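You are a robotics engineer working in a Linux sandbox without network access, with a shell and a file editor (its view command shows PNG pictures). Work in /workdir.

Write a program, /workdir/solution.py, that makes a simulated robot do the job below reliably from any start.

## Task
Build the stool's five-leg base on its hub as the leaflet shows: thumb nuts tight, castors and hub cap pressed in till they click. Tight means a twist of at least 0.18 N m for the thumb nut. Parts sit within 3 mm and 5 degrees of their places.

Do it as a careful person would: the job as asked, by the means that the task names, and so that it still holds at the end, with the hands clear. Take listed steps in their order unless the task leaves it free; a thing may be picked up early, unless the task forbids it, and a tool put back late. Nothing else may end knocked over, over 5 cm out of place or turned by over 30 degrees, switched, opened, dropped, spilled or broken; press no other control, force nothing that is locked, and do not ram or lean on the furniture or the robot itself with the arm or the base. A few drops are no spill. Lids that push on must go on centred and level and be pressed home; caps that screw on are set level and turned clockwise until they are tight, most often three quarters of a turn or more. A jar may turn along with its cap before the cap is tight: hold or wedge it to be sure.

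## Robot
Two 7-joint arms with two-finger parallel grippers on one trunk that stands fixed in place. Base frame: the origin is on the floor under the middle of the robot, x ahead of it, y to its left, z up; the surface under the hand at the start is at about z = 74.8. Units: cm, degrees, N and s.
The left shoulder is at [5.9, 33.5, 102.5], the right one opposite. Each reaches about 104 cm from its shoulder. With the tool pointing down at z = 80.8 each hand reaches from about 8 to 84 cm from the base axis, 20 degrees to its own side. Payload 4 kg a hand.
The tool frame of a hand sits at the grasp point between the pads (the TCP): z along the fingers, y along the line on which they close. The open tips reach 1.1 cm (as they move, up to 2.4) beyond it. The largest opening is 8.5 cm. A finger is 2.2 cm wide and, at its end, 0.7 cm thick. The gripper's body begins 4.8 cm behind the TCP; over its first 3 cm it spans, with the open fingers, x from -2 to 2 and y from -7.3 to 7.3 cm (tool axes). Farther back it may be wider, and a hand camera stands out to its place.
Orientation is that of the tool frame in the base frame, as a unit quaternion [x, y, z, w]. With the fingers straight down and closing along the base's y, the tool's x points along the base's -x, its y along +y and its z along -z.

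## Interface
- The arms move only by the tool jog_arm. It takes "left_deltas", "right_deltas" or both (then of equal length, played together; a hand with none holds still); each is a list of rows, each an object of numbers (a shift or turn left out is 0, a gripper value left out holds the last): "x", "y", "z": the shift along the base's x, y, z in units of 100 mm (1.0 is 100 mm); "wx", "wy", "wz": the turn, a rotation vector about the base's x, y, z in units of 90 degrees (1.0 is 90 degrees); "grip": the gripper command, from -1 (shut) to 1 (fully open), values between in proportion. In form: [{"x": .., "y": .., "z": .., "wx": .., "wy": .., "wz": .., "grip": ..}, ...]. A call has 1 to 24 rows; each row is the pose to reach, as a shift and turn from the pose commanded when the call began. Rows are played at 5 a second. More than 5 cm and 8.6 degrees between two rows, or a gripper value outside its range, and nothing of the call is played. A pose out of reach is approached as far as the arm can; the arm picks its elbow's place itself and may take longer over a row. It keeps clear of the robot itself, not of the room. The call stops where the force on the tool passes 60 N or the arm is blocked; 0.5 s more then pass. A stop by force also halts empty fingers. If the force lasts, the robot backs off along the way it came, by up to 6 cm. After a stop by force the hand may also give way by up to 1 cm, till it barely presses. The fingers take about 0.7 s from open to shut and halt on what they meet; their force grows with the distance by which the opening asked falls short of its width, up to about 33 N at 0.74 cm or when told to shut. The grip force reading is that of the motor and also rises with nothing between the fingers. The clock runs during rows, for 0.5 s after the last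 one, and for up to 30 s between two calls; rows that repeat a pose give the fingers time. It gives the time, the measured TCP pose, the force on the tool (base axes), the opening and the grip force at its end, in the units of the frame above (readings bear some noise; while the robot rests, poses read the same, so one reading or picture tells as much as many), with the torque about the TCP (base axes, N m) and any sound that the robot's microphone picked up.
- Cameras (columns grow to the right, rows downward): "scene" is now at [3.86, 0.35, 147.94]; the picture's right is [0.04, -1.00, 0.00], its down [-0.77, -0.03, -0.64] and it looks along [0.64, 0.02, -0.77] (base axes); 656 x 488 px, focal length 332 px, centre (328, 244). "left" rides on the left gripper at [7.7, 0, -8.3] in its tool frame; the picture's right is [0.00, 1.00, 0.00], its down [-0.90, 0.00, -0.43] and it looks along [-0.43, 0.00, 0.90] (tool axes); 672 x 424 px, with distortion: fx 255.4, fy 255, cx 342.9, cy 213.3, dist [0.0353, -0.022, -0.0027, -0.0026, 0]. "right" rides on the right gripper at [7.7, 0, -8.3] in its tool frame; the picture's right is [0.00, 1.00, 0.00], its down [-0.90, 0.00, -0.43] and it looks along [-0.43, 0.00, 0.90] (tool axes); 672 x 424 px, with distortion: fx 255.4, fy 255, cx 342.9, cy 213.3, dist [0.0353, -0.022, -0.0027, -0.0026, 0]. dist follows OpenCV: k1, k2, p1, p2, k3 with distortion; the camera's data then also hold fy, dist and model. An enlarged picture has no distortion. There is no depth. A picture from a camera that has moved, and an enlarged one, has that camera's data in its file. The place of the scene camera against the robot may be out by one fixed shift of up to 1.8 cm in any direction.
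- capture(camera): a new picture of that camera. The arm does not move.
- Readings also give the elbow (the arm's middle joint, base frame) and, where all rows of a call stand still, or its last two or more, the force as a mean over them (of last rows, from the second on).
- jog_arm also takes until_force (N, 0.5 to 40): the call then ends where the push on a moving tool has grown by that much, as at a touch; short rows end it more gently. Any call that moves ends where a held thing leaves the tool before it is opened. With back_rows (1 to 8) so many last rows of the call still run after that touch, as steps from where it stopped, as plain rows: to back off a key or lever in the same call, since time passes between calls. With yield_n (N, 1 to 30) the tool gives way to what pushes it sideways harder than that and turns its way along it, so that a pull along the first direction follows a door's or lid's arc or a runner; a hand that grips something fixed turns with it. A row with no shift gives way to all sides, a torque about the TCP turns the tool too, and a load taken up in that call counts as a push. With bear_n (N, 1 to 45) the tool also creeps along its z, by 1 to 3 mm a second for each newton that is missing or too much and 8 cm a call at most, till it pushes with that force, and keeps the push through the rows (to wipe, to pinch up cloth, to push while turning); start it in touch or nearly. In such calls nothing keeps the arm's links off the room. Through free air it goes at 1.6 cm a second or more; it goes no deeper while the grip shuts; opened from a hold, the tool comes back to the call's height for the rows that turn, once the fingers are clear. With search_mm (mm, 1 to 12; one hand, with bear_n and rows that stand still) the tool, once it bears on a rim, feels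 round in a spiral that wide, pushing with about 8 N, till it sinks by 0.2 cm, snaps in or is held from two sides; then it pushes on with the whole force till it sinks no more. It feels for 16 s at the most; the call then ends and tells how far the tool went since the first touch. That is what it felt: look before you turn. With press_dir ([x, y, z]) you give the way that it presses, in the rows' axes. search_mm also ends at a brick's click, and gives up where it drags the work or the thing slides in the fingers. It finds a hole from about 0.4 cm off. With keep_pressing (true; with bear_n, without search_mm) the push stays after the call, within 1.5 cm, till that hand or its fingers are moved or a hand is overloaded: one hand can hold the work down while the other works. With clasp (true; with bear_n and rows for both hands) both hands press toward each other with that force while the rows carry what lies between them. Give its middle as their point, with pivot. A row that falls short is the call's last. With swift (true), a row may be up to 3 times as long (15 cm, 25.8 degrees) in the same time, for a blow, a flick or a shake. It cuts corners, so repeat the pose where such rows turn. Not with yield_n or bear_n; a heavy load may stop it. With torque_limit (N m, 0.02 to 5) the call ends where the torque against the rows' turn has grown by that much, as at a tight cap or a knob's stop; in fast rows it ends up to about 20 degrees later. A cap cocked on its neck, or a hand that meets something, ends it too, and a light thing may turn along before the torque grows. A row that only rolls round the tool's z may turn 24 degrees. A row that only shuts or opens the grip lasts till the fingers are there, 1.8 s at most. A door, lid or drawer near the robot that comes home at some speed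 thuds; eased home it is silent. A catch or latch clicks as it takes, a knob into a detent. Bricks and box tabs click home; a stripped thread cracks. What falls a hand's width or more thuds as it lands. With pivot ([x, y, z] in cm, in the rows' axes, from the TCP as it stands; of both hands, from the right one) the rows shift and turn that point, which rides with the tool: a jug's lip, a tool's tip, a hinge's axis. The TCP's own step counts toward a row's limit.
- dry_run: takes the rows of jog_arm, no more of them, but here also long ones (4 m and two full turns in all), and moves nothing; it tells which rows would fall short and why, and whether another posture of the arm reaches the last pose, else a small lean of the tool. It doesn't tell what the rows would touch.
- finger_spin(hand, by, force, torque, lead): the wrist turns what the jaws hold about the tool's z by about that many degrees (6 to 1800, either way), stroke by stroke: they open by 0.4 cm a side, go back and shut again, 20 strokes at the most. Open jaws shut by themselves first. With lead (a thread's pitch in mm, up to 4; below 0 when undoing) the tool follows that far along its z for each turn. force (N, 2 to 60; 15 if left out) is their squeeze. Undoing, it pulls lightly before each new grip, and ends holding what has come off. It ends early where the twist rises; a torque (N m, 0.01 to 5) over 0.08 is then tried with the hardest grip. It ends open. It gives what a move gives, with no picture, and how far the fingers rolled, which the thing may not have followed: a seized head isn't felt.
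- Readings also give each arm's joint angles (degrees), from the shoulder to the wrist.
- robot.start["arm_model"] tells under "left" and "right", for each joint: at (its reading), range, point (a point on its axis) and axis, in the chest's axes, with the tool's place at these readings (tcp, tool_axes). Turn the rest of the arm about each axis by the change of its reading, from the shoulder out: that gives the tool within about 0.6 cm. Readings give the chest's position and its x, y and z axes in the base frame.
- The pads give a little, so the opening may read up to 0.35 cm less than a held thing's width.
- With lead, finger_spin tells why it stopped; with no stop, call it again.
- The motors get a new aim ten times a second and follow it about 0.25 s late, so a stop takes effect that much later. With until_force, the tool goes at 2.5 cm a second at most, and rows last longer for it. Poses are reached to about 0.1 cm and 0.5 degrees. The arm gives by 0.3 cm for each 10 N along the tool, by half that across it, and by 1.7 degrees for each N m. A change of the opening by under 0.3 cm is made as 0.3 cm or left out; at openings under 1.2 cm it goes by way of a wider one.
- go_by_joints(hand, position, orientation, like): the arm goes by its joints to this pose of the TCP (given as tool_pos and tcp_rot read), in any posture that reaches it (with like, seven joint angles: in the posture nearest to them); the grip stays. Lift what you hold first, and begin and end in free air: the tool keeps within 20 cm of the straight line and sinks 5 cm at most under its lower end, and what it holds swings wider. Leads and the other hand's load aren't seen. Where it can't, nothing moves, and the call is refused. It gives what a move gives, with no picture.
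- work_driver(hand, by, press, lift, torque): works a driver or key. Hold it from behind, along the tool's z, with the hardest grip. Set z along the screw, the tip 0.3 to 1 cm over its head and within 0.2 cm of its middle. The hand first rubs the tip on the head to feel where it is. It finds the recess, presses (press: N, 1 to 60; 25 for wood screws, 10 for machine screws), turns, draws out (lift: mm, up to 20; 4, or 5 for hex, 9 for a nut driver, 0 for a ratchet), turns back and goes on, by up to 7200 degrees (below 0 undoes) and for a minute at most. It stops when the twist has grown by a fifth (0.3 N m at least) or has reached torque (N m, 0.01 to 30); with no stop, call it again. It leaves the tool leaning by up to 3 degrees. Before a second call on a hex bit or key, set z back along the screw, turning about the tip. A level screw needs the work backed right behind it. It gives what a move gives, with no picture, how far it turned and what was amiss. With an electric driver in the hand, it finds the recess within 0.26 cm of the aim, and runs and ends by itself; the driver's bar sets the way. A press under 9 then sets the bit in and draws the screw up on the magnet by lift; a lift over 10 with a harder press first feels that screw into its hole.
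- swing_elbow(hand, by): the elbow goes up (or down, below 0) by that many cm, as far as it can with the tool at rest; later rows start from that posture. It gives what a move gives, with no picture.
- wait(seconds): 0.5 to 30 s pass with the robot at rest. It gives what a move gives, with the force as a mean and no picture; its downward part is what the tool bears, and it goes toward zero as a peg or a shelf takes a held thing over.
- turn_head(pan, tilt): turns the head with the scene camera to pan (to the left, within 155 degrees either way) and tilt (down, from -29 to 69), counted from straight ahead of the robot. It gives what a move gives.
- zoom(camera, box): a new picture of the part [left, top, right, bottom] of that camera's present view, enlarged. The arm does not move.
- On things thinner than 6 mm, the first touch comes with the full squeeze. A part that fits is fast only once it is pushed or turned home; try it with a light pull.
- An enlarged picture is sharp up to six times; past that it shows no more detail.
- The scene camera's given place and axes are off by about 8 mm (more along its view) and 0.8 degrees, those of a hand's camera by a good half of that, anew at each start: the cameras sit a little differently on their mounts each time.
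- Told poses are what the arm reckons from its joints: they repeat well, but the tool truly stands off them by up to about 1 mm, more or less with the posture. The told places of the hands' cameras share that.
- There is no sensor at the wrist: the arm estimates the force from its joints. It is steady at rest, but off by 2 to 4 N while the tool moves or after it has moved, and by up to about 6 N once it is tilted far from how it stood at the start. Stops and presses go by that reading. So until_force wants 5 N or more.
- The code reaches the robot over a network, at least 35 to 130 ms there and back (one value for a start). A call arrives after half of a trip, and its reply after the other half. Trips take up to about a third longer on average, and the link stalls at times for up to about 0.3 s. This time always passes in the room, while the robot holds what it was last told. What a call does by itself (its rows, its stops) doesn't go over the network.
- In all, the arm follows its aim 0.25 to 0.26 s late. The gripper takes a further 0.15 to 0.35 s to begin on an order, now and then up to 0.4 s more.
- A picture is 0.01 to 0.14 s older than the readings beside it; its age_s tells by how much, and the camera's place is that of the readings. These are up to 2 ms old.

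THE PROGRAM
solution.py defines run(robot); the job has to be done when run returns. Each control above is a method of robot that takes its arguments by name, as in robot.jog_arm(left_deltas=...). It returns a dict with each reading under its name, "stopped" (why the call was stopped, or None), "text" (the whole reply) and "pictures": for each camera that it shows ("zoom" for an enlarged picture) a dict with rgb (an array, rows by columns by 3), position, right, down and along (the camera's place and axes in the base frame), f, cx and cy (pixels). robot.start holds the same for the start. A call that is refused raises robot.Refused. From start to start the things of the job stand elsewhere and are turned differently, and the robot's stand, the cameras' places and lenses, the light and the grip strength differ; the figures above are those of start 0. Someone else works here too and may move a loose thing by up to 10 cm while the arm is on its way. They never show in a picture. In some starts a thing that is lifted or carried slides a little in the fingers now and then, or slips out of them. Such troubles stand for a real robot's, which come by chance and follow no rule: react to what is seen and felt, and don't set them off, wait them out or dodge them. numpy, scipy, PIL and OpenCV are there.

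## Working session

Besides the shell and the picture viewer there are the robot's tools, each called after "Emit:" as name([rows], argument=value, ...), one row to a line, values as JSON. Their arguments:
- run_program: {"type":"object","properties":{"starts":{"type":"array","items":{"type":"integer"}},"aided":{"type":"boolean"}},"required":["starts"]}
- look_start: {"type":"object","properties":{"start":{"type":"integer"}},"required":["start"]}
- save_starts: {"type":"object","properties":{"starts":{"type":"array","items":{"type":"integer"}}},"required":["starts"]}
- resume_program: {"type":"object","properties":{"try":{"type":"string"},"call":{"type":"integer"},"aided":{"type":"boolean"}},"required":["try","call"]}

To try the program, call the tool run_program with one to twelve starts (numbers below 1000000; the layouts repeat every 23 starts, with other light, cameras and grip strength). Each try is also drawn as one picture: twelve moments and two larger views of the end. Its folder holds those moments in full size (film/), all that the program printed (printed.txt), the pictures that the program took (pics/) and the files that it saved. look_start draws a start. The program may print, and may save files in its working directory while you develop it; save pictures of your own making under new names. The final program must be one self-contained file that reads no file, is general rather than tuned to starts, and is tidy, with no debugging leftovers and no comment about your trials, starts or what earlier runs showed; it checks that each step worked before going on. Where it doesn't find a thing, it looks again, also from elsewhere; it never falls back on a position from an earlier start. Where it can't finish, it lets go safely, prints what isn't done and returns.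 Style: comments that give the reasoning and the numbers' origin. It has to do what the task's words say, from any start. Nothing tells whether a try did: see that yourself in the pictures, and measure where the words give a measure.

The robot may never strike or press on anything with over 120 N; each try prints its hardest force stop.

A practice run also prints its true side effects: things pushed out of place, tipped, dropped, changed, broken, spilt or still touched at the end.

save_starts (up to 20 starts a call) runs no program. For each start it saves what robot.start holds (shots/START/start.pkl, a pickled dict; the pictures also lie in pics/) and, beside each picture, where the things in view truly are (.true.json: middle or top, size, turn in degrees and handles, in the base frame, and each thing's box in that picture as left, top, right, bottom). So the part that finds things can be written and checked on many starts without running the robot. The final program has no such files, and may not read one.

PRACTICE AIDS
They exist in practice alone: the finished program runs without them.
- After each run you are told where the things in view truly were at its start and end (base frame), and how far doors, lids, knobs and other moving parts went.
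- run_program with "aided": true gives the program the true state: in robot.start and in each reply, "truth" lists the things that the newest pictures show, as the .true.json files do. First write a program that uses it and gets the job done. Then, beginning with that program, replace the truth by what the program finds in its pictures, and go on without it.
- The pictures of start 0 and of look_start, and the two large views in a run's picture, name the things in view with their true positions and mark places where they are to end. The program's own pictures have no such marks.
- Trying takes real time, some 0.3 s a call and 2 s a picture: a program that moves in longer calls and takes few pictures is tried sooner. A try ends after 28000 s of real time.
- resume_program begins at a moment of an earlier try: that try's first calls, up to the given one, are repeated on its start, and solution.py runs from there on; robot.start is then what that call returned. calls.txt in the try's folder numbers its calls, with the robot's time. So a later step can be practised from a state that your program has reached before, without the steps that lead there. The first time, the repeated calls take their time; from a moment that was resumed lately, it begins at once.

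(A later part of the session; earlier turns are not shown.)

```bash
cd /workdir; sed -n 300,560p dev/p70_job.py; cat tmp/t10.py; cat dev/lab.py
```

```text
        # The pads fix the part along their line. It can slide between them, most easily downward, and turn
        # about that line; but a castor's turn can't be told from the wheels' side, where its stem is hidden.
        # A leg that was picked askew may have been turned square.
        told = not (kind is CASTOR and arm.hold[0, 0] > 0.7)
        little = leeway((0.08, 0.04, 0.15), (0.7, 1.5 * told, 2), tool, tool)
        much = leeway((0.4, 0.05, 0.7), (10 if kind is LEG else 3, 10 * told, 5), tool, tool)
        changes = [np.eye(4), pose(1.2 * (tool[:3, 1] * tool[2, 1] - EZ))]
        if kind is CASTOR and told:
            # A push on its stem turns it easily, and its wheel then looks much the same as before.
            pads = tool @ shift(z=fingertip(arm.opening) - 0.8)
            changes.extend(pads @ turn(EY, [15.0, -15, 30, -30, 45, -45]) @ inverse(pads))
        poses = [fit(scene, [picture], thing, believed, little, (0.3, 0.2, 0.12, 0.08))]
        poses += [fit(scene, [picture], thing, T @ believed, much, (1, 1, 0.7, 0.4, 0.2, 0.12, 0.08)) for T in changes]
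        shares = np.array([edge_share(scene, picture, thing, T) for T in poses])
        if shares.max() < (0.42 if kind is CASTOR else 0.3):  # a castor's wheel alone gives 0.3, however it is turned
            raise Setback(f"the {kind.name} doesn't sit in the fingers as it should")
        # A freer fit always finds a few more edges, so it has to be clearly better.
        return poses[np.argmax(shares - np.minimum(0.08 * np.arange(len(poses)), 0.1))]

    def sight_in(self, arm, thing, spot):
        """From one picture over the spot, finds how the part sits in the fingers, and gives where it has to go."""
        scene, kind = self.scene, thing.kind
        thing.pose = arm.tool @ inverse(arm.hold)
        picture = arm.look(scene, (thing.centre + spot.pose[:3, 3]) / 2, kind.shape.radius + 3)
        thing.pose = self.find_in_hand(arm, thing, picture)
        arm.hold = inverse(thing.pose) @ arm.tool
        goal = spot.pose
        if spot.base:
            # The arm's own reckoning is up to a millimetre out, and differently so in each posture.
            base, spread = spot.base, leeway((0.12, 0.12, 0.03), (0, 0, 0.15))
            seen = fit(scene, [picture.cropped()], base, base.pose, spread, (0.3, 0.2, 0.12, 0.08), count=1200)
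            goal = seen @ inverse(base.pose) @ goal
        if kind in (NUT, CAP):
            goal = goal @ turn(EZ, step_of(inverse(goal) @ thing.pose)[5])
        return goal

    def lower(self, arm, kind, goal, spot):
        """Sets a part down lightly, and tells whether it has gone as deep as it should."""
        def gap():
            return (arm.tool - home)[2, 3]

        home = goal @ arm.hold
        # A part that has turned in the fingers may need a pose that the hand can't take.
        if lean_of(home) > STEEPEST + 5 or not arm.feel_exactly_to(shift(z=entry(kind, spot) + 0.5) @ home):
            raise Setback(f"the {kind.name} can't be brought over its place")
        # A stop needs 5 N or more to be told from the reading's error; short rows keep the touch gentle.
        arm.move(shift(z=-0.3) @ home, 0.17, until_force=6)
        if spot.base and gap() > SHORT_OF_HOME[kind]:
            arm.push(8, search_mm=3)
            if kind is CASTOR:
                # The hand turns as it gives way in the search, so it is turned back about the stem.
                stem = pose(carried(arm.tool @ inverse(arm.hold), STEM_MIDDLE))
                arm.move(stem @ turn(EZ, step_of(home @ inverse(arm.tool))[5]) @ inverse(stem) @ arm.tool)
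            # The rail has no catch: a castor that stops short of home there, or beyond, has turned in the fingers.
            return -0.4 < gap() < SHORT_OF_HOME[kind] if is_seat(spot) else abs(gap()) < 0.22
        # A castor that meets nothing on its way down has gone by the side of its hole.
        return not (spot.base and kind is CASTOR and gap() < -0.18)

    def press_home(self, arm, kind):
        """Presses a castor or the cap till it clicks, and tells whether it did."""
        for force in PUSHES[kind]:
            if self.link.has_heard(CATCHING):
                return True
            arm.push(force)
        return self.link.has_heard(CATCHING)

    def drive_home(self, arm, kind, spot):
        """Gives the full push to a castor or cap that has caught in its seat unheard."""
        if is_seat(spot) and kind in PUSHES:
            arm.push(PUSHES[kind][-1])

    def tighten(self, arm):
        """Spins a nut down, and tells whether it became tight."""
        arm.gripping = False  # the spin ends with the fingers open
        # The nut has six turns to go at 1 mm a turn, and a call makes two or more.
        for _ in range(5):
            reply = self.link.call("finger_spin", hand=arm.name, by=1800, lead=1.0, torque=TWIST, force=15)
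            if "torque" in (reply["stopped"] or ""):
                return True
        return False

    def let_go(self, arm, width):
        """Opens the fingers a little and backs off along them."""
        if arm.opening < width + LETTING_GO - 0.3:
            arm.grip(width + LETTING_GO)
        arm.move(arm.tool @ shift(z=-HOVER), 0.8)

    def deliver(self, move, spot):
        """Carries the held part to a spot and puts it there, looking anew before each of three attempts."""
        arm, thing, kind = move.arm, move.thing, move.thing.kind
        push_fit, above = is_seat(spot) and kind in PUSHES, shift(z=entry(kind, spot) + CLEARANCE)
        load = carried(inverse(arm.hold), kind.shape.edge_points[::5])
        arm.travel(above @ spot.pose @ arm.hold, self.planner.heights(thing), load)
        for _ in range(3):
            goal = self.sight_in(arm, thing, spot)
            self.link.sounds.difference_update(CATCHING)
            if self.lower(arm, kind, goal, spot) and (not push_fit or self.press_home(arm, kind)):
                break
            height = (above @ goal @ arm.hold - arm.tool)[2, 3]
            if kind is CASTOR:
                arm.hold = felt_hold(arm.tool, arm.hold, goal)
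            if not self.lift(arm, height):
                self.drive_home(arm, kind, spot)  # it has caught after all
                break
        else:
            raise Setback(f"the {kind.name} doesn't go in")
        self.leave(move, spot, goal, *TOLERANCE)

    def leave(self, move, spot, goal, length, degrees):
        """Tightens a nut, lets go of the part, and looks whether it is within so many cm and degrees of its goal."""
        arm, thing = move.arm, move.thing
        fast = is_seat(spot) and (thing.kind is not NUT or self.tighten(arm))
        self.let_go(arm, move.width)
        thing.pose, thing.trust = goal, SURE
        picture = arm.look(self.scene, thing.centre, thing.kind.shape.radius + 2.5)
        self.last_look = picture.number
        if fast and self.sits_at(picture, thing, goal, length, degrees):
            thing.pose, thing.fixed, self.setbacks = spot.pose, True, 0
            self.planner.visited.clear()
        else:
            self.planner.visited.append(thing.centre)
        self.scene.refresh(picture, thing.centre, 13)

    def sits_at(self, picture, thing, goal, length, degrees):
        """Whether the picture shows a part within so many cm and degrees of a pose."""
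        T = fit(self.scene, [picture], thing, goal, leeway((0.2, 0.2, 0.3), 3), (0.6, 0.4, 0.25, 0.15, 0.1))
        away, turned = np.linalg.norm(carried(T - goal, thing.kind.shape.middle)), turned_apart(thing.kind, T, goal)
        return away < length and turned < degrees and shows_at(self.scene, [picture], thing, T)

    def transfer(self, move):
        """Makes a move with the hand that hovers before its part. What won't go in is set down in the open."""
        arm, thing, planner = move.arm, move.thing, self.planner
        origin = planner.hole_of(thing) or Spot(thing.pose, None)
        if not self.is_feasible(move):
            return
        self.last_look, self.studied = None, []
        if not self.take(move):
            planner.shunned.append((arm, move.pick))
            return
        arm.hold, thing.trust, thing.known = move.hold, 0, False
        if not self.lift(arm, 1.5):
            self.leave_stuck(move)
            return
        try:
            self.deliver(move, move.spot)
        except Setback as setback:
            if not arm.holds_something:
                raise
            print(f"{setback}; it is set down to be taken anew")
            planner.shunned += [(arm, move.pick), (arm, move.spot.pose @ move.hold)]
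            self.deliver(move, planner.refuge(move) or origin)
            self.study(arm, thing)

    def leave_stuck(self, move):
        """A part that doesn't come along is wedged, or has caught in its seat and is now driven fully home."""
        arm, thing = move.arm, move.thing
        spot = self.planner.seat_of(thing) or Spot(thing.pose, None)
        arm.move(move.pick)
        if thing.kind is CASTOR and is_seat(spot):
            arm.feel_to(spot.pose @ move.hold)  # it may have been swivelled by a touch
        self.planner.shunned.append((arm, move.pick))
        self.drive_home(arm, thing.kind, spot)
        self.leave(move, spot, spot.pose, 0.6, 10)

    def let_go_safely(self):
        """Any hand that still holds a part sets it down where it is; then the hands rise."""
        for arm in self.arms:
            if not arm.is_at(arm.parking, 1, 5):
                if arm.holds_something:
                    arm.move(shift(z=self.scene.table_height - arm.tool[2, 3]) @ arm.tool, 0.3, until_force=6)
                    arm.grip(arm.opening + LETTING_GO)
                arm.move(shift(z=max(0, self.scene.table_height + 14 - arm.tool[2, 3])) @ arm.tool)

    # The whole

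    def unfinished(self):
        """The kinds of part that aren't all in place yet, in the leaflet's order."""
        return [kind for kind in PARTS if sum(thing.fixed for thing in self.scene.all(kind)) < kind.count]

    def review(self):
        """Looks at the base from above, and takes any part that is no longer in its seat for loose."""
        hub = self.scene.hub
        picture = self.view(self.arm_for(hub), hub, 36, 22, EZ)
        if not picture:
            return
        # The ring's shiny plate shows too few edges from here; the nuts couldn't sit rightly without it.
        for thing in [thing for thing in self.scene.things if thing.fixed and thing.kind in (LEG, NUT, CASTOR, CAP)]:
            # A castor's turn is seen to about 2 degrees from here, so 3 keep it within the task's 5.
            limits = 0.5, 3 if thing.kind is CASTOR else 10
            if self.scene.in_view(picture, thing) > 0.5 and not self.sits_at(picture, thing, thing.pose, *limits):
                print(f"a {thing.kind.name} is no longer in its seat")
                thing.fixed, thing.trust = False, 0
        self.scene.refresh(picture, hub, 22)

    def mind_catches(self, move):
        """If a push fit was heard to come apart during a move, those near its ends have to be pressed in again."""
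        if self.link.has_heard(UNCATCHING):
            ends = np.array([move.pick[:3, 3], move.spot.pose[:3, 3]])
            for thing in self.scene.things:
                near = np.linalg.norm(ends - thing.centre, axis=1).min() < 12  # the hand's half span, and a castor
                if near and thing.fixed and thing.kind in PUSHES and thing is not move.thing:
                    thing.fixed, thing.trust = False, 0

    def step(self):
        """Plans from what is known, and then either looks at the part that is next or moves it."""
        if self.scene.missing(PARTS) and len(self.scene.things) != self.sought:
            self.look_everywhere()
        kind, loose = self.unfinished()[0], self.scene.loose()
        # A part that was hardly recognised may really lie elsewhere, and be in the way there.
        if self.study_one_of(thing for thing in loose if thing.trust < DOUBTFUL):
            return
        move = self.planner.next_move(kind)
        if move is None:
            # A part may only seem to be beyond help because its pose was misread.
            if self.study_one_of(thing for thing in loose if thing.kind is kind or self.planner.is_clutter(thing)):
                return
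            self.planner.shunned.clear()
            raise Setback(f"there is no way to go on with the {kind.name}")
        if self.is_confirmed(move.thing) and is_poised(move.arm, move.pick):
            try:
                self.transfer(move)
            finally:
                self.mind_catches(move)
        else:
            self.inspect(move)
        if kind not in self.unfinished():
            self.review()

    def attempt(self, action, *arguments):
        """Does something, and tells whether it went without a setback."""
        try:
            action(*arguments)
        except (Setback, ValueError) as setback:  # numpy raises the latter if there is nothing to reckon with
            print(setback)
            return False
        return True

    def build(self):
        """Works till the base is built or there is no getting further. After a setback it looks round afresh."""
        if not any(self.attempt(self.get_ready, pan) for pan in self.scene.bearing + np.array([0, -15, 15])):
            return
        # A part takes two steps a move and seldom more than three moves; the limits only end a vain circle.
        for _ in range(300):
            if not self.unfinished() or self.setbacks > 10:
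                break
            if not self.attempt(self.step):
                self.setbacks += 1
                self.attempt(self.let_go_safely)
                self.attempt(self.look_everywhere)


def run(robot):
    job = Job(robot)
    job.build()
    job.attempt(job.let_go_safely)
    job.attempt(job.use, None)
    for kind in job.unfinished():
        left = kind.count - sum(thing.fixed for thing in job.scene.all(kind))
        print(f"Not done: {kind.name}, {left} of {kind.count} not in place")
    if not job.unfinished():
        print("The base is built.")
# play the planner through on random layouts:  t10.py first last [drops]
import os; os.environ['OPENBLAS_NUM_THREADS']='1'
exec(open('/workdir/dev/lab.py').read())
cv2.setNumThreads(1)
KN=KINDS
class L: readings={}
def put(arm,T):
    L.readings[arm.name+'_tool_pos']=T[:3,3].tolist(); L.readings[arm.name+'_tcp_rot']=Rotation.from_matrix(T[:3,:3]).as_quat()
SV=[pickle.load(open(f'/workdir/tmp/sv{s}.pkl','rb')) for s in range(12)]
POOL=collections.defaultdict(list)
for things,table,bal in SV:
    H=[T for n,T,e in things if n=='hub'][0]
    for n,T,e in things: POOL[n].append((carried(T,KN[n].shape.middle)[:2]-H[:2,3],heading(T[:3,0])))
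def place(sc,kind,xy,att,H):
    """rest the part level there, or None"""
    T=pose((*xy,0))@pose(-carried(att,kind.shape.middle)*(1,1,0))@att
    P=carried(T,kind.shape.edge_points); r=H.rise(P,0); up=r.max()
    low=P[:,2]<P[:,2].min()+.12
    if up+P[:,2].min()>sc.table_height+1.7 or (r[low]>up-.15).mean()<(.15 if kind is RING else .8) or H.rise(P,.2).max()>up+.05 or H.loose.rise(P+(0,0,up),.6).max()>0.2: return None
    return shift(z=up)@T
def layout(seed):
    rng=np.random.default_rng(seed); sc=Scene(0); sc.table_height=74.
    hub=np.array([rng.uniform(45,63),rng.uniform(-8,15)])
    if ROT: hub=np.array([rng.uniform(64,70),rng.uniform(-5,5)])
    sc.table=np.array([(-22,-60),(50,-60),(50,60),(-22,60.)])+hub
    sc.things=[Thing(STAND,pose((*hub,77.6))),Thing(KIT,pose((*(hub+(.2,-24.5)),74))),Thing(LEAFLET,pose((*(hub+(rng.uniform(24,26),rng.uniform(-5,3))),74)))]
    for kind in (RING,LEG,CASTOR,CAP,NUT):
        for i in range(kind.count):
            H=Heights(sc,sc.things)
            for k in range(999):
                xy,yaw=POOL[kind.name][rng.integers(len(POOL[kind.name]))]
                xy=hub+xy+rng.normal(0,1 if kind is RING else 2,2)
                att=turn(EZ,yaw+rng.normal(0,8) if kind is LEG else rng.uniform(0,360))@(turn(EX,rng.choice([90,-90])) if kind is CASTOR else np.eye(4))
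                T=place(sc,kind,xy,att,H)
                if T is not None and sc.within_table(xy)>4 and (lambda xy:min(np.hypot(xy[0]-5.9,abs(xy[1])-33.5),np.hypot(*xy)))(turn(EZ,ROT)[:2,:2]@xy)<(86 if ROT else 80): break
            else: raise Exception(kind.name)
            sc.things.append(Thing(kind,T))
    if ROT:
        R=turn(EZ,ROT); sc.bearing=.8*ROT; sc.table=sc.table@R[:2,:2].T
        for t in sc.things: t.pose=R@t.pose
    return sc,rng
def drop(sc,t,rng,at):
    H=Heights(sc,[x for x in sc.things if x is not t]); kind=t.kind
    for k in range(300):
        rest={LEG:[EZ,-EZ,EY,-EY],RING:[EZ],NUT:[EZ,-EZ,(.88,0,.47)],CASTOR:[EY,-EY,(-0.735,0,0.678),(-0.735,0,0.678),EX,(0.79,0,-0.613),(-0.83,0,-0.558)],CAP:[EZ,-EZ]}[kind]
        att=turn(EZ,rng.uniform(0,360))@swing(np.array(rest[rng.integers(len(rest))],float),EZ)
        T=place(sc,kind,at[:2]+rng.normal(0,3+k/50,2),att,H)
        if T is not None: t.pose=T; return
def one(s):
    sc,rng=layout(s)
    arms=[Arm(L,'left',sc.bearing),Arm(L,'right',sc.bearing)]
    for a in arms: put(a,a.parking)
    P=Planner(sc,arms); out=[]; T0=time.time()
    for i in range(70):
        kind=next((k for k in PARTS if P.seats(k)),None)
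        if kind is None: break
        t0=time.time(); m=P.next_move(kind)
        if m is None or i==69:
            out.append('STUCK '+kind.name+' hub %s'%sc.all(STAND)[0].centre.round()); pickle.dump(([(t.kind.name,t.pose,t.fixed) for t in sc.things],sc.table),open(f'/workdir/tmp/stuck{s}.pkl','wb')); break
        G=m.spot.pose@m.hold
        out.append('%-9s %s %s/%.0f->%s %s c%.1f sp%.1f w%.1f lean %.0f/%.0f t%.1f'%(m.thing.kind.name,m.arm.name[0],m.thing.centre[:2].round(),angle_between(m.thing.pose[:3,2],EZ),m.spot.pose[:2,3].round(),m.spot.base.kind.name if m.spot.base else '-',m.cost,m.spare,m.width,lean_of(m.pick),lean_of(G),time.time()-t0))
        if rng.random()<DROP:
            drop(sc,m.thing,rng,m.thing.centre if rng.random()<.7 else m.spot.pose[:3,3]); out[-1]+=' DROP'
        else:
            m.thing.pose=m.spot.pose; m.thing.fixed=is_seat(m.spot)
            if m.thing.fixed: P.visited.clear()
            else: P.visited.append(m.thing.centre)
            if not m.spot.base and m.thing.kind.tilt(m.thing.pose)>3:
                k=m.thing.kind; T=k.levelled(m.thing.pose); m.thing.pose=shift(z=carried(m.thing.pose,k.shape.corners)[:,2].min()-carried(T,k.shape.corners)[:,2].min())@T
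        for a in arms: put(a,a.parking)
        put(m.arm,G@shift(z=-8))
    return s,out,time.time()-T0
def stuck(s):
    things,table=pickle.load(open(f'/workdir/tmp/stuck{s}.pkl','rb')); sc=Scene(.8*ROT); sc.table_height=74.; sc.table=table
    for n,T,f in things: sc.things.append(Thing(KN[n],T)); sc.things[-1].fixed=f
    arms=[Arm(L,'left',sc.bearing),Arm(L,'right',sc.bearing)]
    for a in arms: put(a,a.parking)
    return sc,Planner(sc,arms)
def hmap(sc):
    H=Heights(sc,sc.things); c=H.cell(sc.all(STAND)[0].centre).astype(int)
    im=H.top[max(0,c[1]-290):c[1]+240,max(0,c[0]-120):c[0]+180].T[::-1,::-1]
    return cv2.applyColorMap(np.clip((im-73)*22,0,255).astype(np.uint8),cv2.COLORMAP_TURBO)[...,::-1]
ROT=float(os.environ.get('ROT',0))
DROP=float(os.environ.get('DROP',0))
if __name__=='__main__' and len(sys.argv)>2:
    from multiprocessing import Pool
    seeds=range(int(sys.argv[2]),int(sys.argv[3])) if len(sys.argv)==4 and int(sys.argv[3])>int(sys.argv[2]) else [int(a) for a in sys.argv[2:]]
    for s,out,t in Pool(2).imap(one,seeds):
        print(s,len(out),'moves %.0fs'%t,flush=True)
        for o in out:
            if sys.argv[1]=='v' or 'STUCK' in o or float(o.split(' c')[-1].split()[0])>float(sys.argv[1]): print('   ',o)
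import sys,glob,pickle,time,json
sys.path.insert(0,'/workdir')
from mont import mont
for f in sorted(glob.glob('/workdir/dev/p[0-9][0-9]_*.py')): exec(compile(open(f).read(),f,'exec'))
np.set_printoptions(precision=2,suppress=True,linewidth=170)
def load(run,start='*'):
    S=pickle.load(open(sorted(glob.glob(f'/workdir/runs/{run:03d}_start{start}'))[0]+'/shots.pkl','rb'))
    return {s['tag']:s for s in S}
def overlay(scene,pic,tile=0,things=None,grip=False,scale=1,bright=1):
    im=np.clip(pic.tiles[tile][1]*pic.balance*bright,0,255).astype(np.uint8)
    im=cv2.resize(im,None,fx=scale,fy=scale,interpolation=cv2.INTER_CUBIC)
    B=[(t.kind.shape,t.pose) for t in (scene.things if things is None else things)]+([pic.gripper] if grip and pic.gripper else [])
    for sh,T in B:
        if sh is (pic.gripper or [0])[0]: P=sh.edge_points[sh.cast(carried(inverse(T),pic.eye),sh.edge_points-carried(inverse(T),pic.eye))[0]>.99]
        else: P=sh.outline(carried(inverse(T),pic.eye),2000)[0]
        for u in (pic.pixels(pic.slopes(carried(T,P)),tile)*scale-.5): cv2.circle(im,(int(u[0]*16),int(u[1]*16)),8,(255,0,255),-1,cv2.LINE_AA,4)
    return im
def top(scene,pic,c=(60,0),half=(36,70),size=.1,things=None):
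    x,y=np.meshgrid(np.arange(half[0],-half[0],-size)+c[0],np.arange(half[1],-half[1],-size)+c[1],indexing='ij')
    z=scene.table_height+1.5
    im=np.clip(pic.colours(np.stack([x,y,0*x+z],-1))[0],0,255).astype(np.uint8)
    def px(P):
        P=pic.eye+(P-pic.eye)*((z-pic.eye[2])/(P[:,2:]-pic.eye[2])); return np.c_[(half[1]+c[1]-P[:,1])/size,(half[0]+c[0]-P[:,0])/size]
    for t in (scene.things if things is None else things):
        sh=t.kind.shape
        for u in px(carried(t.pose,sh.outline(carried(inverse(t.pose),pic.eye),2000)[0])): cv2.circle(im,(int(u[0]*16),int(u[1]*16)),6,(255,0,255),-1,cv2.LINE_AA,4)
    cv2.polylines(im,[px(np.c_[scene.table,[scene.table_height]*4]).astype(np.int32)],True,(255,255,0))
    return im
def head(s):
    S=load(10 if s in(3,8,9) else 11,s); pic=Picture(Camera('scene'),S['full'])
    for t in S:
        if t[0]=='t' and t!='truth': pic.add(S[t])
    tr=S['truth']['truth']
    while isinstance(tr,dict): tr=tr.get('things') or tr.get('scene')
    return S,pic,tr

def tpose(t):
    return np.array(t['centre'])
NAMES={'stool leg':LEG,'clamp ring':RING,'thumb nut':NUT,'stool castor':CASTOR,'hub cap':CAP}
def tcentre(th):
    return carried(th.pose,{LEG:(6.25,0,1.2),CASTOR:(0,0,-1.4),NUT:(0,0,1.2),RING:(0,0,.6),CAP:(0,0,.9)}[th.kind])
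def survey0(s):
    S,pic,tr=head(s); sc=Scene(0)
    pic.set_balance(sc); sc.find_table(pic); pic.set_balance(sc)
    sc.search(pic,FIXTURES,(60,0),75); pic.set_balance(sc)
    sc.refresh(pic,np.array([60.,0,75]),65)
    return S,pic,tr,sc
def compare(sc,tr,tol=.6,ttol=8,align=True):
    pairs=[]; out=[]
    for t in tr:
        k=NAMES.get(t['name']); L=sc.all(k)
        if not L: out.append('MISSING '+t['name']); continue
        th=min(L,key=lambda th:np.linalg.norm(tcentre(th)-t['centre'])); pairs.append((t,th,tcentre(th)-t['centre']))
    D=np.array([p[2] for p in pairs]); A=np.array([[1,*p[0]['centre'][:2]] for p in pairs])
    if align:
        w=(np.linalg.norm(D-np.median(D,0),axis=1)<1.5)*1.
        for _ in range(4):
            R=D-A@np.linalg.lstsq(A*w[:,None],D*w[:,None],rcond=None)[0]; w=1/(1+(np.linalg.norm(R,axis=1)/.3)**2)
        D=R
    for (t,th,_),d in zip(pairs,D):
        tilt=angle_between(th.pose[:3,2],EZ); dy=wrapped(heading(th.pose[:3,0])-t['yaw']) if th.kind is LEG else 0
        if np.linalg.norm(d)>tol or abs(tilt-t['tilt'])>ttol or abs(dy)>4: out.append('%s@%s d%s tilt %.0f/%d dy %.0f c%.1f e%.2f'%(th.kind.name,t['centre'],d.round(1),tilt,t['tilt'],dy,th.colour,th.edges))
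    return out

KINDS={k.name:k for k in FIXTURES+PARTS}
def look(run,start,n):
    fs=sorted(glob.glob(f'/workdir/runs/{run:03d}_start{start}/look*.pkl')); f=min(fs,key=lambda f:abs(int(f[-8:-4])-n))
    d=pickle.load(open(f,'rb')); sc=Scene(d.get('bearing',-36 if int(start)%23==17 else 0)); sc.table,sc.table_height=d['table'],d['h']
    for name,T,fixed,e in d['things']:
        t=Thing(KINDS[name],T); t.fixed=fixed; t.edges=t.trust=e; sc.things.append(t)
    sc.ground=Heights(sc,[t for t in sc.things if t.fixed])
    tiles=[dict(s,rgb=cv2.imdecode(s['rgb'],1)) for s in d['tiles']]
    cam=Camera(d['cam']); cam.mount=d['mount']
    pic=Picture(cam,tiles[0],d['offset'],(gripper_shape(round(d['opening'],1)),d['tool']) if d['tool'] is not None else None)
    for s in tiles[1:]: pic.add(s)
    pic.set_balance(sc)
    if d['tool'] is None: pic.set_balance(sc)
    return sc,pic,d
def desc(t): return 'None' if t is None else '%s%s/%.0f s%.1f c%.2f e%.2f'%(t.kind.name,t.centre.round(1),angle_between(t.pose[:3,2],EZ),t.score,t.colour,t.edges)
def near(sc,kind,p): return min(sc.all(kind),key=lambda t:np.linalg.norm(t.centre[:len(p)]-p))
def show(ims,cols=2,name='a',width=560):
    ims=[cv2.resize(i,(width,int(i.shape[0]*width/i.shape[1])),interpolation=cv2.INTER_AREA) for i in ims]
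    h=max(i.shape[0] for i in ims); ims=[np.pad(i,((0,h-i.shape[0]),(0,0),(0,0))) for i in ims]
    while len(ims)%cols: ims.append(0*ims[0])
    cv2.imwrite(f'/workdir/tmp/{name}.png',np.vstack([np.hstack(ims[k:k+cols]) for k in range(0,len(ims),cols)])[...,::-1])
```

```bash
cd /workdir; ls runs | tail -30; ls runs/030_start219; tail -30 runs/030_start219/printed.txt; ls runs/030_start219/pics | tail -8; nproc; cat tmp/ed.py
```

```text
027_start133
027_start134
027_start135
027_start136
027_start137
027_start150
028_start200
028_start201
028_start202
028_start203
028_start204
028_start205
028_start206
028_start207
029_start208
029_start209
029_start210
029_start211
029_start212
029_start213
029_start214
029_start215
030_start216
030_start217
030_start218
030_start219
030_start220
030_start221
030_start222
031_start219
calls.txt
film
film.png
pics
printed.txt
solution.py
the castor doesn't go in; it is set down to be taken anew
the castor doesn't go in; it is set down to be taken anew
a part slipped out of the fingers
there is no way to go on with the leg
there is no way to go on with the leg
there is no way to go on with the leg
there is no way to go on with the leg
there is no way to go on with the leg
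there is no way to go on with the leg
there is no way to go on with the leg
there is no way to go on with the leg
there is no way to go on with the leg
there is no way to go on with the leg
there is no way to go on with the leg
Not done: leg, 1 of 5 not in place
Not done: clamp ring, 1 of 1 not in place
Not done: thumb nut, 5 of 5 not in place
Not done: castor, 5 of 5 not in place
Not done: hub cap, 1 of 1 not in place
652_zoom.json
652_zoom.png
653_zoom.json
653_zoom.png
654_zoom.json
654_zoom.png
655_zoom.json
655_zoom.png
2
import re,sys
def sub(f,a,b,count=1):
    p='/workdir/dev/'+f; s=open(p).read()
    assert s.count(a)>=1,('not found',f,a[:80])
    assert count==0 or s.count(a)==count,('ambiguous',s.count(a),a[:80])
    open(p,'w').write(s.replace(a,b))
def fn(f,name,new):
    """replace a def (method or function) by name"""
    p='/workdir/dev/'+f; s=open(p).read()
    ms=list(re.finditer(r'^( *)def %s\(.*\n(?:(?:\1 +.*)?\n)*?(?=\n*(?:^ {0,%s}\S|\Z))'%(name,4 if new.startswith('    ') or not new else 0),s,re.M))
    assert len(ms)==1,(name,len(ms))
    m=ms[0]; open(p,'w').write(s[:m.start()]+(new.rstrip('\n')+'\n' if new else '')+s[m.end()+(0 if new else 1):])
```

```bash
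cd /workdir; cat dev/p40_scene.py
```

```text
# ----------------------------------------------------------------------------------------------
# The scene: what is known to be on the table, and finding what isn't yet
# ----------------------------------------------------------------------------------------------

SIDE = 29  # a template is this many cells wide
ROLLS = np.arange(0.0, 360, 10)  # templates are tried at these turns about the line of sight
SURE = 0.55  # a share of a thing's edges; a wrong pose can find up to about half of them in a picture
SHOWN = 0.35  # less will do to confirm a pose that is expected, since a quarter of any edges are found by chance
DOUBTFUL = 0.3  # hardly more than that quarter


def frame_along(way):
    """A pose whose z points this way."""
    return swing(EZ, way)


def square(cells, size):
    """A square grid of points in the plane z = 0, with x growing along each row."""
    steps = (np.arange(cells) - (cells - 1) / 2) * size
    x, y = np.meshgrid(steps, steps)
    return np.stack([x, y, 0 * x], -1)


class Kind:
    """A sort of thing: its shape, how many there are, and which of its axes is up when it lies flat."""

    def __init__(self, name, pieces, count, rests, round_=False, spacing=0.3):
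        self.name, self.shape, self.count, self.round = name, Shape(pieces, spacing), count, round_
        self.rests = np.array(rests, float)
        self.paints = np.unique(self.shape.paints)
        self.cell = 2 * self.shape.radius / (SIDE - 1)

    def templates(self):
        """Frames that look at the shape from all round, and where each of them sees each paint."""
        if self.round:
            frames = turn(EY, np.arange(0.0, 181, 10))
        else:
            # A spiral spreads 160 ways evenly, about 16 degrees apart.
            k = np.arange(160) + 0.5
            frames = turn(EZ, 137.508 * k) @ turn(EY, np.degrees(np.arccos(1 - k / 80)))
        grid, far, seen = square(SIDE, self.cell).reshape(-1, 3), 40 * self.shape.radius, []
        for frame in frames[:, :3, :3]:
            face = self.shape.cast(self.shape.middle - far * frame[:, 2], (grid + far * EZ) @ frame.T)[1]
            seen.append((face >= 0) & (self.shape.paints[face] == self.paints[:, None]))
        return frames, np.array(seen, np.float32).reshape(len(frames), -1)

    def tilt(self, T):
        """How far a pose is from lying flat."""
        return np.min([angle_between(T[..., 2, :3], rest) for rest in self.rests], 0)

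    def levelled(self, T):
        """The nearest pose that lies flat."""
        rest = self.rests[np.argmax(self.rests @ T[2, :3])]
        centre = pose(carried(T, self.shape.middle))
        return centre @ swing(T[:3, :3] @ rest, EZ) @ inverse(centre) @ T


STAND = Kind("hub", stand_pieces(), 1, [EZ], spacing=0.5)
KIT = Kind("kit", kit_pieces(), 1, [EZ], spacing=0.7)
LEAFLET = Kind("leaflet", leaflet_pieces(), 1, [EZ], spacing=1)
LEG = Kind("leg", leg_pieces(), 5, [EZ, -EZ, EY, -EY])
RING = Kind("clamp ring", ring_pieces(), 1, [EZ, -EZ], round_=True)
NUT = Kind("thumb nut", nut_pieces(), 5, [EZ, -EZ], round_=True)
# A castor lies on a wheel's face, leans by its weight in a hole (2.5 degrees), or rests on its hood and its stem.
ON_ITS_HOOD = np.array([-0.735, 0, 0.678])
CASTOR = Kind("castor", castor_pieces(), 5, [EY, -EY, (-0.044, 0, 0.999), ON_ITS_HOOD])
CAP = Kind("hub cap", cap_pieces(), 1, [EZ, -EZ], round_=True)
FIXTURES = STAND, KIT, LEAFLET
PARTS = LEG, RING, NUT, CASTOR, CAP  # in the leaflet's order


class Thing:
    def __init__(self, kind, T):
        self.kind, self.pose = kind, T
        self.fixed = kind in FIXTURES  # also true of a part once it is in its seat
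        self.score = self.colour = self.edges = 0.0  # how well it explains the picture that it was found in
        self.trust = 0.0  # in its pose: the share of its edges that a hand's camera found, or half that of the head's
        self.seen_in = 0  # the number of the last picture that showed it there
        self.known = False  # whether its pose was found from several sides

    @property
    def likely(self):
        """Whether it explains the picture at all. Its colour counts up to 3, and its edges up to 1."""
        return self.score > 0 and self.colour > 0.2 and self.colour / 3 + self.edges > 0.6

    @property
    def centre(self):
        return carried(self.pose, self.kind.shape.middle)


class Heights:
    """A map of the top of everything. What lies under an overhang counts as filled."""

    CELL, CELLS = 0.2, 750  # enough for the table, however it is turned

    def __init__(self, scene, things):
        self.scene, self.things, self.table_height = scene, things, scene.table_height
        self.corner = scene.table.mean(0) - self.CELL * self.CELLS / 2
        self.top = np.full((self.CELLS, self.CELLS), scene.table_height, np.float32)
        # The wall is right behind the table.
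        axes = turn(EZ, scene.facing)[:2, :2]
        wall = np.array([(0, -300), (300, -300), (300, 300), (0, 300)]) + ((scene.table @ axes[:, 0]).max(), 0)
        cv2.fillConvexPoly(self.top, self.cell(wall @ axes.T).astype(np.int32), 200)
        quads = np.concatenate([carried(t.pose, t.kind.shape.quads[t.kind.shape.normals @ t.pose[2, :3] > 0.01])
                                for t in things] + [np.zeros((0, 4, 3))])
        # The upward faces are painted from the lowest to the highest, and then the rail's holes are sunk.
        heights, corners = quads[..., 2].max(1), np.round(16 * self.cell(quads)).astype(np.int32)
        for k in np.argsort(heights):
            cv2.fillConvexPoly(self.top, corners[k], float(heights[k]), shift=4)
        for kit in (thing for thing in things if thing.kind is KIT):
            for hole in (kit.pose @ RAIL_HOLES)[:, :3, 3]:
                cv2.circle(self.top, np.round(self.cell(hole)).astype(int).tolist(), 3, hole[2] - STEM_LENGTH, -1)
        self.grown = {0: self.top}

    def unsteady(self):
        """The same map with only what a touch would move: loose things, and castors, which swivel in their seats."""
        return Heights(self.scene, [thing for thing in self.things if not thing.fixed or thing.kind is CASTOR])

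    def cell(self, points):
        return (points[..., :2] - self.corner) / self.CELL

    def rise(self, points, margin=0):
        """How far the points lie under the map, with everything grown sideways by the margin (or shrunk)."""
        if margin not in self.grown:
            size = 2 * round(abs(margin) / self.CELL) + 1
            disc = cv2.getStructuringElement(cv2.MORPH_ELLIPSE, (size, size))
            self.grown[margin] = (cv2.dilate if margin > 0 else cv2.erode)(self.top, disc)
        x, y = np.moveaxis((self.cell(points) + 0.5).astype(int), -1, 0)
        return self.grown[margin][y.clip(0, self.CELLS - 1), x.clip(0, self.CELLS - 1)] - points[..., 2]


class Scene:
    def __init__(self, bearing):
        self.bearing = bearing  # the heading from the robot to the work
        # The task's figure for the height, and the area in reach, serve till the table has been seen.
        self.table_height = 74.5
        self.table = np.array([(30, -55), (85, -55), (85, 55), (30, 55)]) @ turn(EZ, bearing)[:2, :2].T
        self.things = []
        self.ground = Heights(self, [])  # what loose things can lie on

    @property
    def facing(self):
        """The heading from the table's front edge to its back."""
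        return self.bearing + wrapped(heading(self.table[1] - self.table[0]) - self.bearing, 90)

    @property
    def middle(self):
        return np.array([*self.table.mean(0), self.table_height])

    @property
    def stand(self):
        return self.all(STAND)[0]

    @property
    def hub(self):
        """The middle of the hub's disc."""
        return self.stand.pose[:3, 3]

    def all(self, kind):
        return [thing for thing in self.things if thing.kind is kind]

    def loose(self, kind=None):
        return [thing for thing in self.things if not thing.fixed and kind in (None, thing.kind)]

    def within_table(self, points):
        """How far points lie inside the table's edge."""
        along = unit(np.roll(self.table, -1, 0) - self.table)
        inward = np.column_stack([-along[:, 1], along[:, 0]])
        return np.min(points[..., :2] @ inward.T - np.sum(self.table * inward, 1), -1)

    def sight(self, picture, points, without=None):
        """What should show toward these points: its distance, as a share of theirs, and its paint."""
        eye = picture.eye
        rays = points - eye
        depth = (self.table_height - eye[2]) / np.minimum(rays[:, 2], -1e-6)
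        paint = np.where(self.within_table(eye + depth[:, None] * rays) > 0.3, TABLE, ROOM)
        ways = unit(rays)
        bodies = [(thing.kind.shape, thing.pose) for thing in self.things if thing is not without]
        for shape, T in bodies + ([picture.gripper] if picture.gripper else []):
            to_middle = carried(T, shape.middle) - eye
            tangent = to_middle @ to_middle - shape.radius ** 2
            near = np.flatnonzero(ways @ to_middle > (np.sqrt(tangent) if tangent > 0 else -np.inf))
            if len(near):
                far, face = shape.cast(carried(inverse(T), eye), rays[near] @ T[:3, :3])
                first = far < depth[near]
                depth[near[first]], paint[near[first]] = far[first], shape.paints[face[first]]
        return depth, paint

    def gains(self, picture, grid):
        """Toward a grid of points: how much better each paint explains the colour than the known things do."""
        colours, focal = picture.colours(grid)
        depth, paint = (a.reshape(focal.shape) for a in self.sight(picture, grid.reshape(-1, 3)))
        like = likeness(colours)
        # A paint that should show in the next cell will do too, as nothing is known quite exactly.
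        expected = ndimage.maximum_filter(paint[..., None] == np.arange(ROOM + 1), (3, 3, 1))
        gain = like - np.where(expected, like, -9).max(-1, keepdims=True)
        gain[(focal == 0) | expected[..., PAPER:].any(-1)] = 0
        return gain, depth

    def find_table(self, picture):
        """The table's edge is the smallest rectangle round the largest patch of its colour."""
        grid = carried(turn(EZ, self.bearing), square(400, 0.5) + (60, 0, self.table_height))
        colours, focal = picture.colours(grid)
        green = ndimage.binary_opening((likeness(colours)[..., TABLE] > -0.3) & (focal > 0), iterations=2)
        patches, count = ndimage.label(green)
        sizes = np.bincount(patches.ravel(), minlength=count + 2)[1:]
        large = np.isin(patches, 1 + np.flatnonzero(sizes > 0.1 * sizes.max()))
        if large.any():
            self.table = cv2.boxPoints(cv2.minAreaRect(grid[large][:, :2].astype(np.float32))).astype(float)

    def guesses(self, picture, kind, seed):
        """Poses near the seed that this kind's templates suggest, the best first, and their gains."""
        frames, templates = kind.templates
        # First the templates are shifted widely by every other cell, and then cell by cell round the best place.
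        for stride, span in ((2, 6), (1, 2)):
            # The grid is square to the line of sight, but laid level, which takes the perspective out of flat things.
            view = pose(seed) @ frame_along(unit(seed - picture.eye))
            size = 2 * int(0.71 * SIDE + 1.42 * stride * span) + 1  # wide enough to be turned by 45 degrees
            grid = carried(view, square(size, kind.cell))
            grid -= (grid[..., 2:] - seed[2]) * view[:3, 2] / view[2, 2]
            gain = np.ascontiguousarray(self.gains(picture, grid)[0][..., kind.paints])
            side, scores = SIDE + 2 * stride * span, []
            for roll in turn(EZ, ROLLS)[:, :2, :2]:
                warp = np.column_stack([roll, (size - 1) / 2 - roll.sum(1) * (side - 1) / 2])
                rolled = cv2.warpAffine(gain, warp, (side, side), flags=cv2.INTER_LINEAR | cv2.WARP_INVERSE_MAP)
                windows = np.lib.stride_tricks.sliding_window_view(np.atleast_3d(rolled), (SIDE, SIDE), (0, 1))
                scores.append(windows[::stride, ::stride].reshape(-1, templates.shape[1]) @ templates.T)
            scores = np.array(scores) * kind.cell ** 2
            scores, place = scores.max(1), scores.argmax(1)
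            rolls, shifts = (view @ turn(EZ, ROLLS))[:, None], square(2 * span + 1, stride * kind.cell)
            middles = (rolls[..., :3, :3] @ shifts.reshape(-1, 3, 1)[place])[..., 0]
            middles += seed - middles[..., 2:] * view[:3, 2] / view[2, 2]
            poses = rolls @ inverse(frames)
            poses[..., :3, 3] = middles - poses[..., :3, :3] @ kind.shape.middle
            if kind in FIXTURES:
                # Fixtures stand upright and face the worker's side of the table.
                askew = np.abs(wrapped(heading(poses[..., :3, 0]) - self.facing))
                scores[(kind.tilt(poses) > 13) | (askew > 40)] = -np.inf
            order = np.argsort(-scores, None)
            seed = middles.reshape(-1, 3)[order[0]]
        return poses.reshape(-1, 4, 4)[order], scores.ravel()[order]

    def rested(self, picture, kind, T, shrink=0.6):
        """The pose moved along the line of sight till its lowest points rest on the table or on something fixed."""
        way = carried(T, kind.shape.middle) - picture.eye
        points = carried(T, kind.shape.edge_points)
        points = points[points[:, 2] < points[:, 2].min() + 0.3]
        moves = (self.table_height - points[:, 2].min() + np.arange(0, 10, 0.05))[:, None] * way / way[2]
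        if kind in FIXTURES:
            return pose(moves[0]) @ T
        # The map is shrunk, so that a thing that lies against a side isn't lifted onto it; but the ring's
        # bars on the kit are only 1 cm wide, and mustn't vanish.
        shrink = min(shrink, 0.2) if kind is RING else shrink
        clear = self.ground.rise(points[::2] + moves[:, None], -shrink).max(1) < 0.03
        return pose(moves[np.argmax(clear)]) @ T

    def appraise(self, picture, kind, T):
        """A thing at this pose, with a score for how well it explains the picture."""
        thing, eye = Thing(kind, T), picture.eye
        thing.seen_in = picture.number
        grid = carried(pose(thing.centre) @ frame_along(unit(thing.centre - eye)), square(43, kind.cell / 1.4))
        gain, known = self.gains(picture, grid)
        depth, face = kind.shape.cast(carried(inverse(T), eye), (grid.reshape(-1, 3) - eye) @ T[:3, :3])
        gain = gain.reshape(len(face), -1)[np.arange(len(face)), kind.shape.paints[face]]
        gain = gain[depth < known.ravel() + 1 / np.linalg.norm(thing.centre - eye)]
        shown, length = edge_evidence(self, picture, thing, T)
        thing.colour, thing.edges = gain.sum() / max(1, np.sum(face >= 0)), shown / length
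        thing.trust = thing.edges if picture.gripper else thing.edges / 2
        # Sizes count as at the table's distance, or else a pose would gain just by being farther away.
        scale = (eye[2] - self.table_height) / (eye[2] - thing.centre[2])
        # A quarter of any edges meet some edge of the picture by chance.
        thing.score = gain.sum() * (scale * kind.cell / 1.4) ** 2 + 2 * scale * (shown - 0.25 * length)
        return thing

    def settle(self, picture, kind, T, flat):
        """The thing that comes of fitting a pose to the picture, lying flat or any way up."""
        wide = max(0.45, 2.2 * kind.cell)  # a template's guess is good to about two of its cells
        thing = Thing(kind, T)
        view, turns = frame_along(unit(thing.centre - picture.eye)), (0, 0, 10) if flat else 12
        spread = leeway((wide, wide, 0), turns) if kind in FIXTURES else leeway((wide, wide, 0.7), turns, view)
        T = fit(self, [picture], thing, T, spread, (wide, wide, 0.7 * wide, 0.45 * wide), count=200)
        if kind is RING:
            T = T @ turn(EZ, ring_turn(picture, T))
        T = fit(self, [picture], thing, T, spread, (0.3 * wide, 0.2, 0.12), count=250)
        # One picture tells the distance only by the size; the surface under the thing tells it better.
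        options = [self.rested(picture, kind, T, shrink) for shrink in (0.6, 0)]
        on_surface = min(options, key=lambda option: abs(option[2, 3] - T[2, 3]))
        supported = abs(on_surface[2, 3] - T[2, 3]) < 0.02 * np.linalg.norm(thing.centre - picture.eye)
        thing = self.appraise(picture, kind, on_surface if supported else T)
        # Most things lie flat on something fixed, so any other pose has to be clearly better.
        thing.score *= (1 if flat else 0.93) * (1 if supported else 0.93)
        if kind is CASTOR and self.would_topple(thing.pose):
            thing.score, thing.edges, thing.trust = 0.6 * np.array([thing.score, thing.edges, thing.trust])
        return thing

    def would_topple(self, T):
        """A castor hardly stands unless its stem is in a hole. From above it looks the same when turned right round."""
        holes = [hole for kit in self.all(KIT) for hole in kit.pose @ RAIL_HOLES]
        holes += [leg.pose @ shift(LEG_LENGTH) for leg in self.all(LEG)]
        stem = carried(T, STEM_MIDDLE)
        return angle_between(T[:3, 2], EZ) < 40 and all(np.linalg.norm(stem[:2] - hole[:2, 3]) > 1 for hole in holes)

    def best_match(self, picture, seed, kinds, aloft=False):
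        """The thing of one of these kinds that best explains what shows at the seed, or None.

        It is taken to rest on what lies along the line of sight or, if aloft, to be about as high as the seed.
        """
        guesses = {kind: self.guesses(picture, kind, seed) for kind in kinds}
        top = max(scores[0] for _, scores in guesses.values())
        best = None
        for flat, (kind, (poses, scores)) in itertools.product((True, False), guesses.items()):
            if not flat and (kind in FIXTURES or (best and best.edges > 0.75)):
                continue
            # The few best guesses that differ clearly are fitted. A leg has the most ways of lying flat.
            left = poses[(scores > max((0.5 if flat else 0.75) * top, 1)) & (kind.tilt(poses) < (16 if flat else 180))]
            for _ in range(6 if kind is LEG and flat else 4):
                if len(left):
                    guess = kind.levelled(left[0]) if flat else left[0]
                    guess = guess if aloft else self.rested(picture, kind, guess)
                    best = best_of([best, self.settle(picture, kind, guess, flat)])
                    left = left[turned_apart(kind, left, left[0]) > (12 if kind in FIXTURES else 30)]
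        return best

    def identify(self, picture, seed, kinds):
        """The best match at the seed, or None if that is a mere patch of a part's colour without its edges."""
        def at_height(point, height):
            return point + (picture.eye - point) * (height - point[2]) / (picture.eye - point)[2]

        thing = self.best_match(picture, seed, kinds)
        if thing and thing.fixed:
            # The templates tell a fixture's turn only roughly, and its fit may have stuck at the wrong edges.
            turned = thing.pose @ turn(EZ, [-24.0, -12, 12, 24])
            return best_of([thing] + [self.settle(picture, thing.kind, T, True) for T in turned])
        if thing and thing.edges < 0.4:
            # The seed may have been on the part's rim: try again from its middle.
            thing = best_of([thing, self.best_match(picture, at_height(thing.centre, seed[2]), [thing.kind])])
        # A part that was dropped may hang on the rail or the base, with its middle up to 10 cm over the table.
        for height in self.table_height + np.array([5.5, 9]):
            higher = at_height(seed, height)
            if kinds[0] in PARTS and not (thing and thing.edges > SURE) and self.ground.rise(higher, 3) > -4.5:
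                thing = best_of([thing, self.best_match(picture, higher, kinds, aloft=True)])
        return thing if thing and thing.edges > 0.1 else None

    def search(self, picture, kinds, centre, radius):
        """Adds the things of these kinds that show within the radius and that aren't known yet."""
        size, widest = (0.4, 4) if kinds is PARTS else (1.0, 20)
        grid = square(2 * int(radius / size), size) + (*centre[:2], self.table_height + 2)
        untried = (self.within_table(grid) > -3) & picture.sees_from_above(grid)
        gain, misses = None, 0
        while misses < 10 and self.missing(kinds):
            missing = self.missing(kinds)
            if gain is None:
                gain = self.gains(picture, grid)[0].clip(0)
            # The seed is the strongest patch, of about a thing's size, of a paint that nothing known explains.
            blurs = [min(kind.shape.radius, widest) / 4 / size for kind in missing]
            strength = [ndimage.gaussian_filter(gain[..., k.paints].max(-1), blur) for k, blur in zip(missing, blurs)]
            strongest = np.max(strength, 0) * untried
            at = np.unravel_index(np.argmax(strongest), untried.shape)
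            if strongest[at] < 0.9:
                return
            untried &= np.linalg.norm(grid - grid[at], axis=-1) >= 4 * size
            fitting = [kind for kind, patches in zip(missing, strength) if patches[at] > 0.5 * strongest[at]]
            thing = self.identify(picture, grid[at], fitting)
            if thing:
                self.things.append(thing)
                gain = None
            else:
                misses += 1

    def in_view(self, picture, thing):
        """The share of a thing that the picture would show."""
        points = carried(thing.pose, thing.kind.shape.corners)
        return np.mean((picture.colours(points)[1] > 0) & (self.sight(picture, points, thing)[0] > 0.97))

    def fit_to_all(self, pictures, kind, T, reaches):
        """The thing that comes of fitting a pose to several pictures together."""
        thing = Thing(kind, fit(self, pictures, Thing(kind, T), T, leeway(1, 15), reaches, count=200))
        each = [self.appraise(picture, kind, thing.pose) for picture in pictures]
        thing.score, thing.trust = np.mean([(one.score, one.trust) for one in each], 0)
        return thing

    def cross_check(self, pictures, thing):
        """Gives a loose thing the pose that best explains pictures from several sides."""
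        def best_fit(poses, reaches):
            return max((self.fit_to_all(pictures, thing.kind, T, reaches) for T in poses), key=lambda one: one.score)

        self.things.remove(thing)
        readings = [thing] + [self.identify(picture, thing.centre, [thing.kind]) for picture in pictures]
        best = best_fit([one.pose for one in readings if one], (1.5, 1, 0.6, 0.3, 0.15))
        if thing.kind is CASTOR:
            # Its wheels look the same however it is turned about its axle, so every such turn is tried.
            turns = turn(EZ, [[0.0], [180]]) @ turn(EY, np.arange(0.0, 360, 30))
            best = best_fit(best.pose @ turns.reshape(-1, 4, 4), (1, 0.6, 0.3, 0.15))
        best = best_fit([best.pose], (0.3, 0.2, 0.12))
        best.known = best.trust > 0.4
        self.things.append(best)

    def still_there(self, picture, thing):
        """Whether the picture agrees with a pose that is well known. A hand's camera may correct it a little."""
        T = fit(self, [picture], thing, thing.pose, leeway(0.15, 0.5), (0.5, 0.3, 0.15))
        agrees = edge_share(self, picture, thing, T) > 0.4
        if agrees and picture.gripper:
            thing.pose = T
        return agrees

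    def reconsider(self, picture, thing):
        """Fits a loose thing anew, or forgets it if the picture shows that it isn't there."""
        def away(other):
            return np.linalg.norm(other.centre - thing.centre)

        thing.known = thing.known and self.still_there(picture, thing)
        if thing.known:
            return
        self.things.remove(thing)
        kind = thing.kind
        fits = [self.settle(picture, kind, kind.levelled(thing.pose), True)] if kind.tilt(thing.pose) < 8 else []
        if not fits or fits[0].edges < 0.8:
            fits.append(self.settle(picture, kind, thing.pose, False))
        # Against the room, or against things of its own colour, only the edges can tell that it is still there.
        enough = 0.5 if thing.trust >= SURE else 0.65
        same = best_of(fits) or next((other for other in fits if other.edges > enough), None)
        agrees = same and away(same) < 0.8 and turned_apart(kind, same.pose, thing.pose) < 12
        # Some sides of a part tell little about its pose, and such a view doesn't overrule a better one at once.
        if agrees and thing.trust >= SURE:
            same.score *= 1.3
        best = same if same and same.edges > 0.7 else best_of([same, self.identify(picture, thing.centre, [kind])])
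        against_room = np.mean(self.sight(picture, carried(thing.pose, kind.shape.corners))[1] >= PAPER) > 0.4
        vacant = self.appraise(picture, kind, thing.pose).colour < 0.8 and not (against_room and thing.trust > DOUBTFUL)
        if best and (best.trust >= min(SURE, thing.trust) or (vacant and away(best) > 2.5)):
            thing = best
        elif agrees:
            thing.seen_in = picture.number
        elif best or not vacant:
            thing.trust *= 0.7
        else:
            return
        self.things.append(thing)

    def refresh(self, picture, centre, radius):
        """Brings what is known of the loose things within the radius up to date."""
        self.ground = Heights(self, [thing for thing in self.things if thing.fixed])
        for thing in sorted(self.loose(), key=lambda thing: np.linalg.norm(thing.centre - picture.eye)):
            near = np.linalg.norm((thing.centre - centre)[:2]) < radius
            if near and picture.sees_from_above(thing.centre) and self.in_view(picture, thing) > 0.55:
                self.reconsider(picture, thing)
        # The task says that somebody may move a thing by up to 10 cm.
        self.search(picture, PARTS, centre, radius + 10)

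    def missing(self, kinds):
        """Those of the kinds of which fewer are known than the leaflet lists."""
        return [kind for kind in kinds if len(self.all(kind)) < kind.count]


def best_of(things):
    return max((thing for thing in things if thing and thing.likely), key=lambda thing: thing.score, default=None)


def turned_apart(kind, poses, T):
    """By how many degrees poses of a kind differ from T in a way that matters."""
    if kind.round:
        return angle_between(poses[..., :3, 2], T[:3, 2])
    return np.linalg.norm(step_of(inverse(T) @ poses)[..., 3:], axis=-1)


def ring_turn(picture, T):
    """By how much the ring has to be turned for its holes to lie where the plate shows five spots."""
    radii = np.array([(STUD_CIRCLE + step, 0, RING_PLATE) for step in (-0.7, 0, 0.7)])
    colours, focal = picture.colours(carried(T @ turn(EZ, np.arange(360.0)), radii))
    spots = np.min([np.abs(colours[:, 1] - colours[:, k]).sum(1) for k in (0, 2)], 0) * (focal > 0).all(1)
    return np.argmax(ndimage.uniform_filter1d(np.sqrt(spots).reshape(5, 72).sum(0), 7, mode="wrap"))
```

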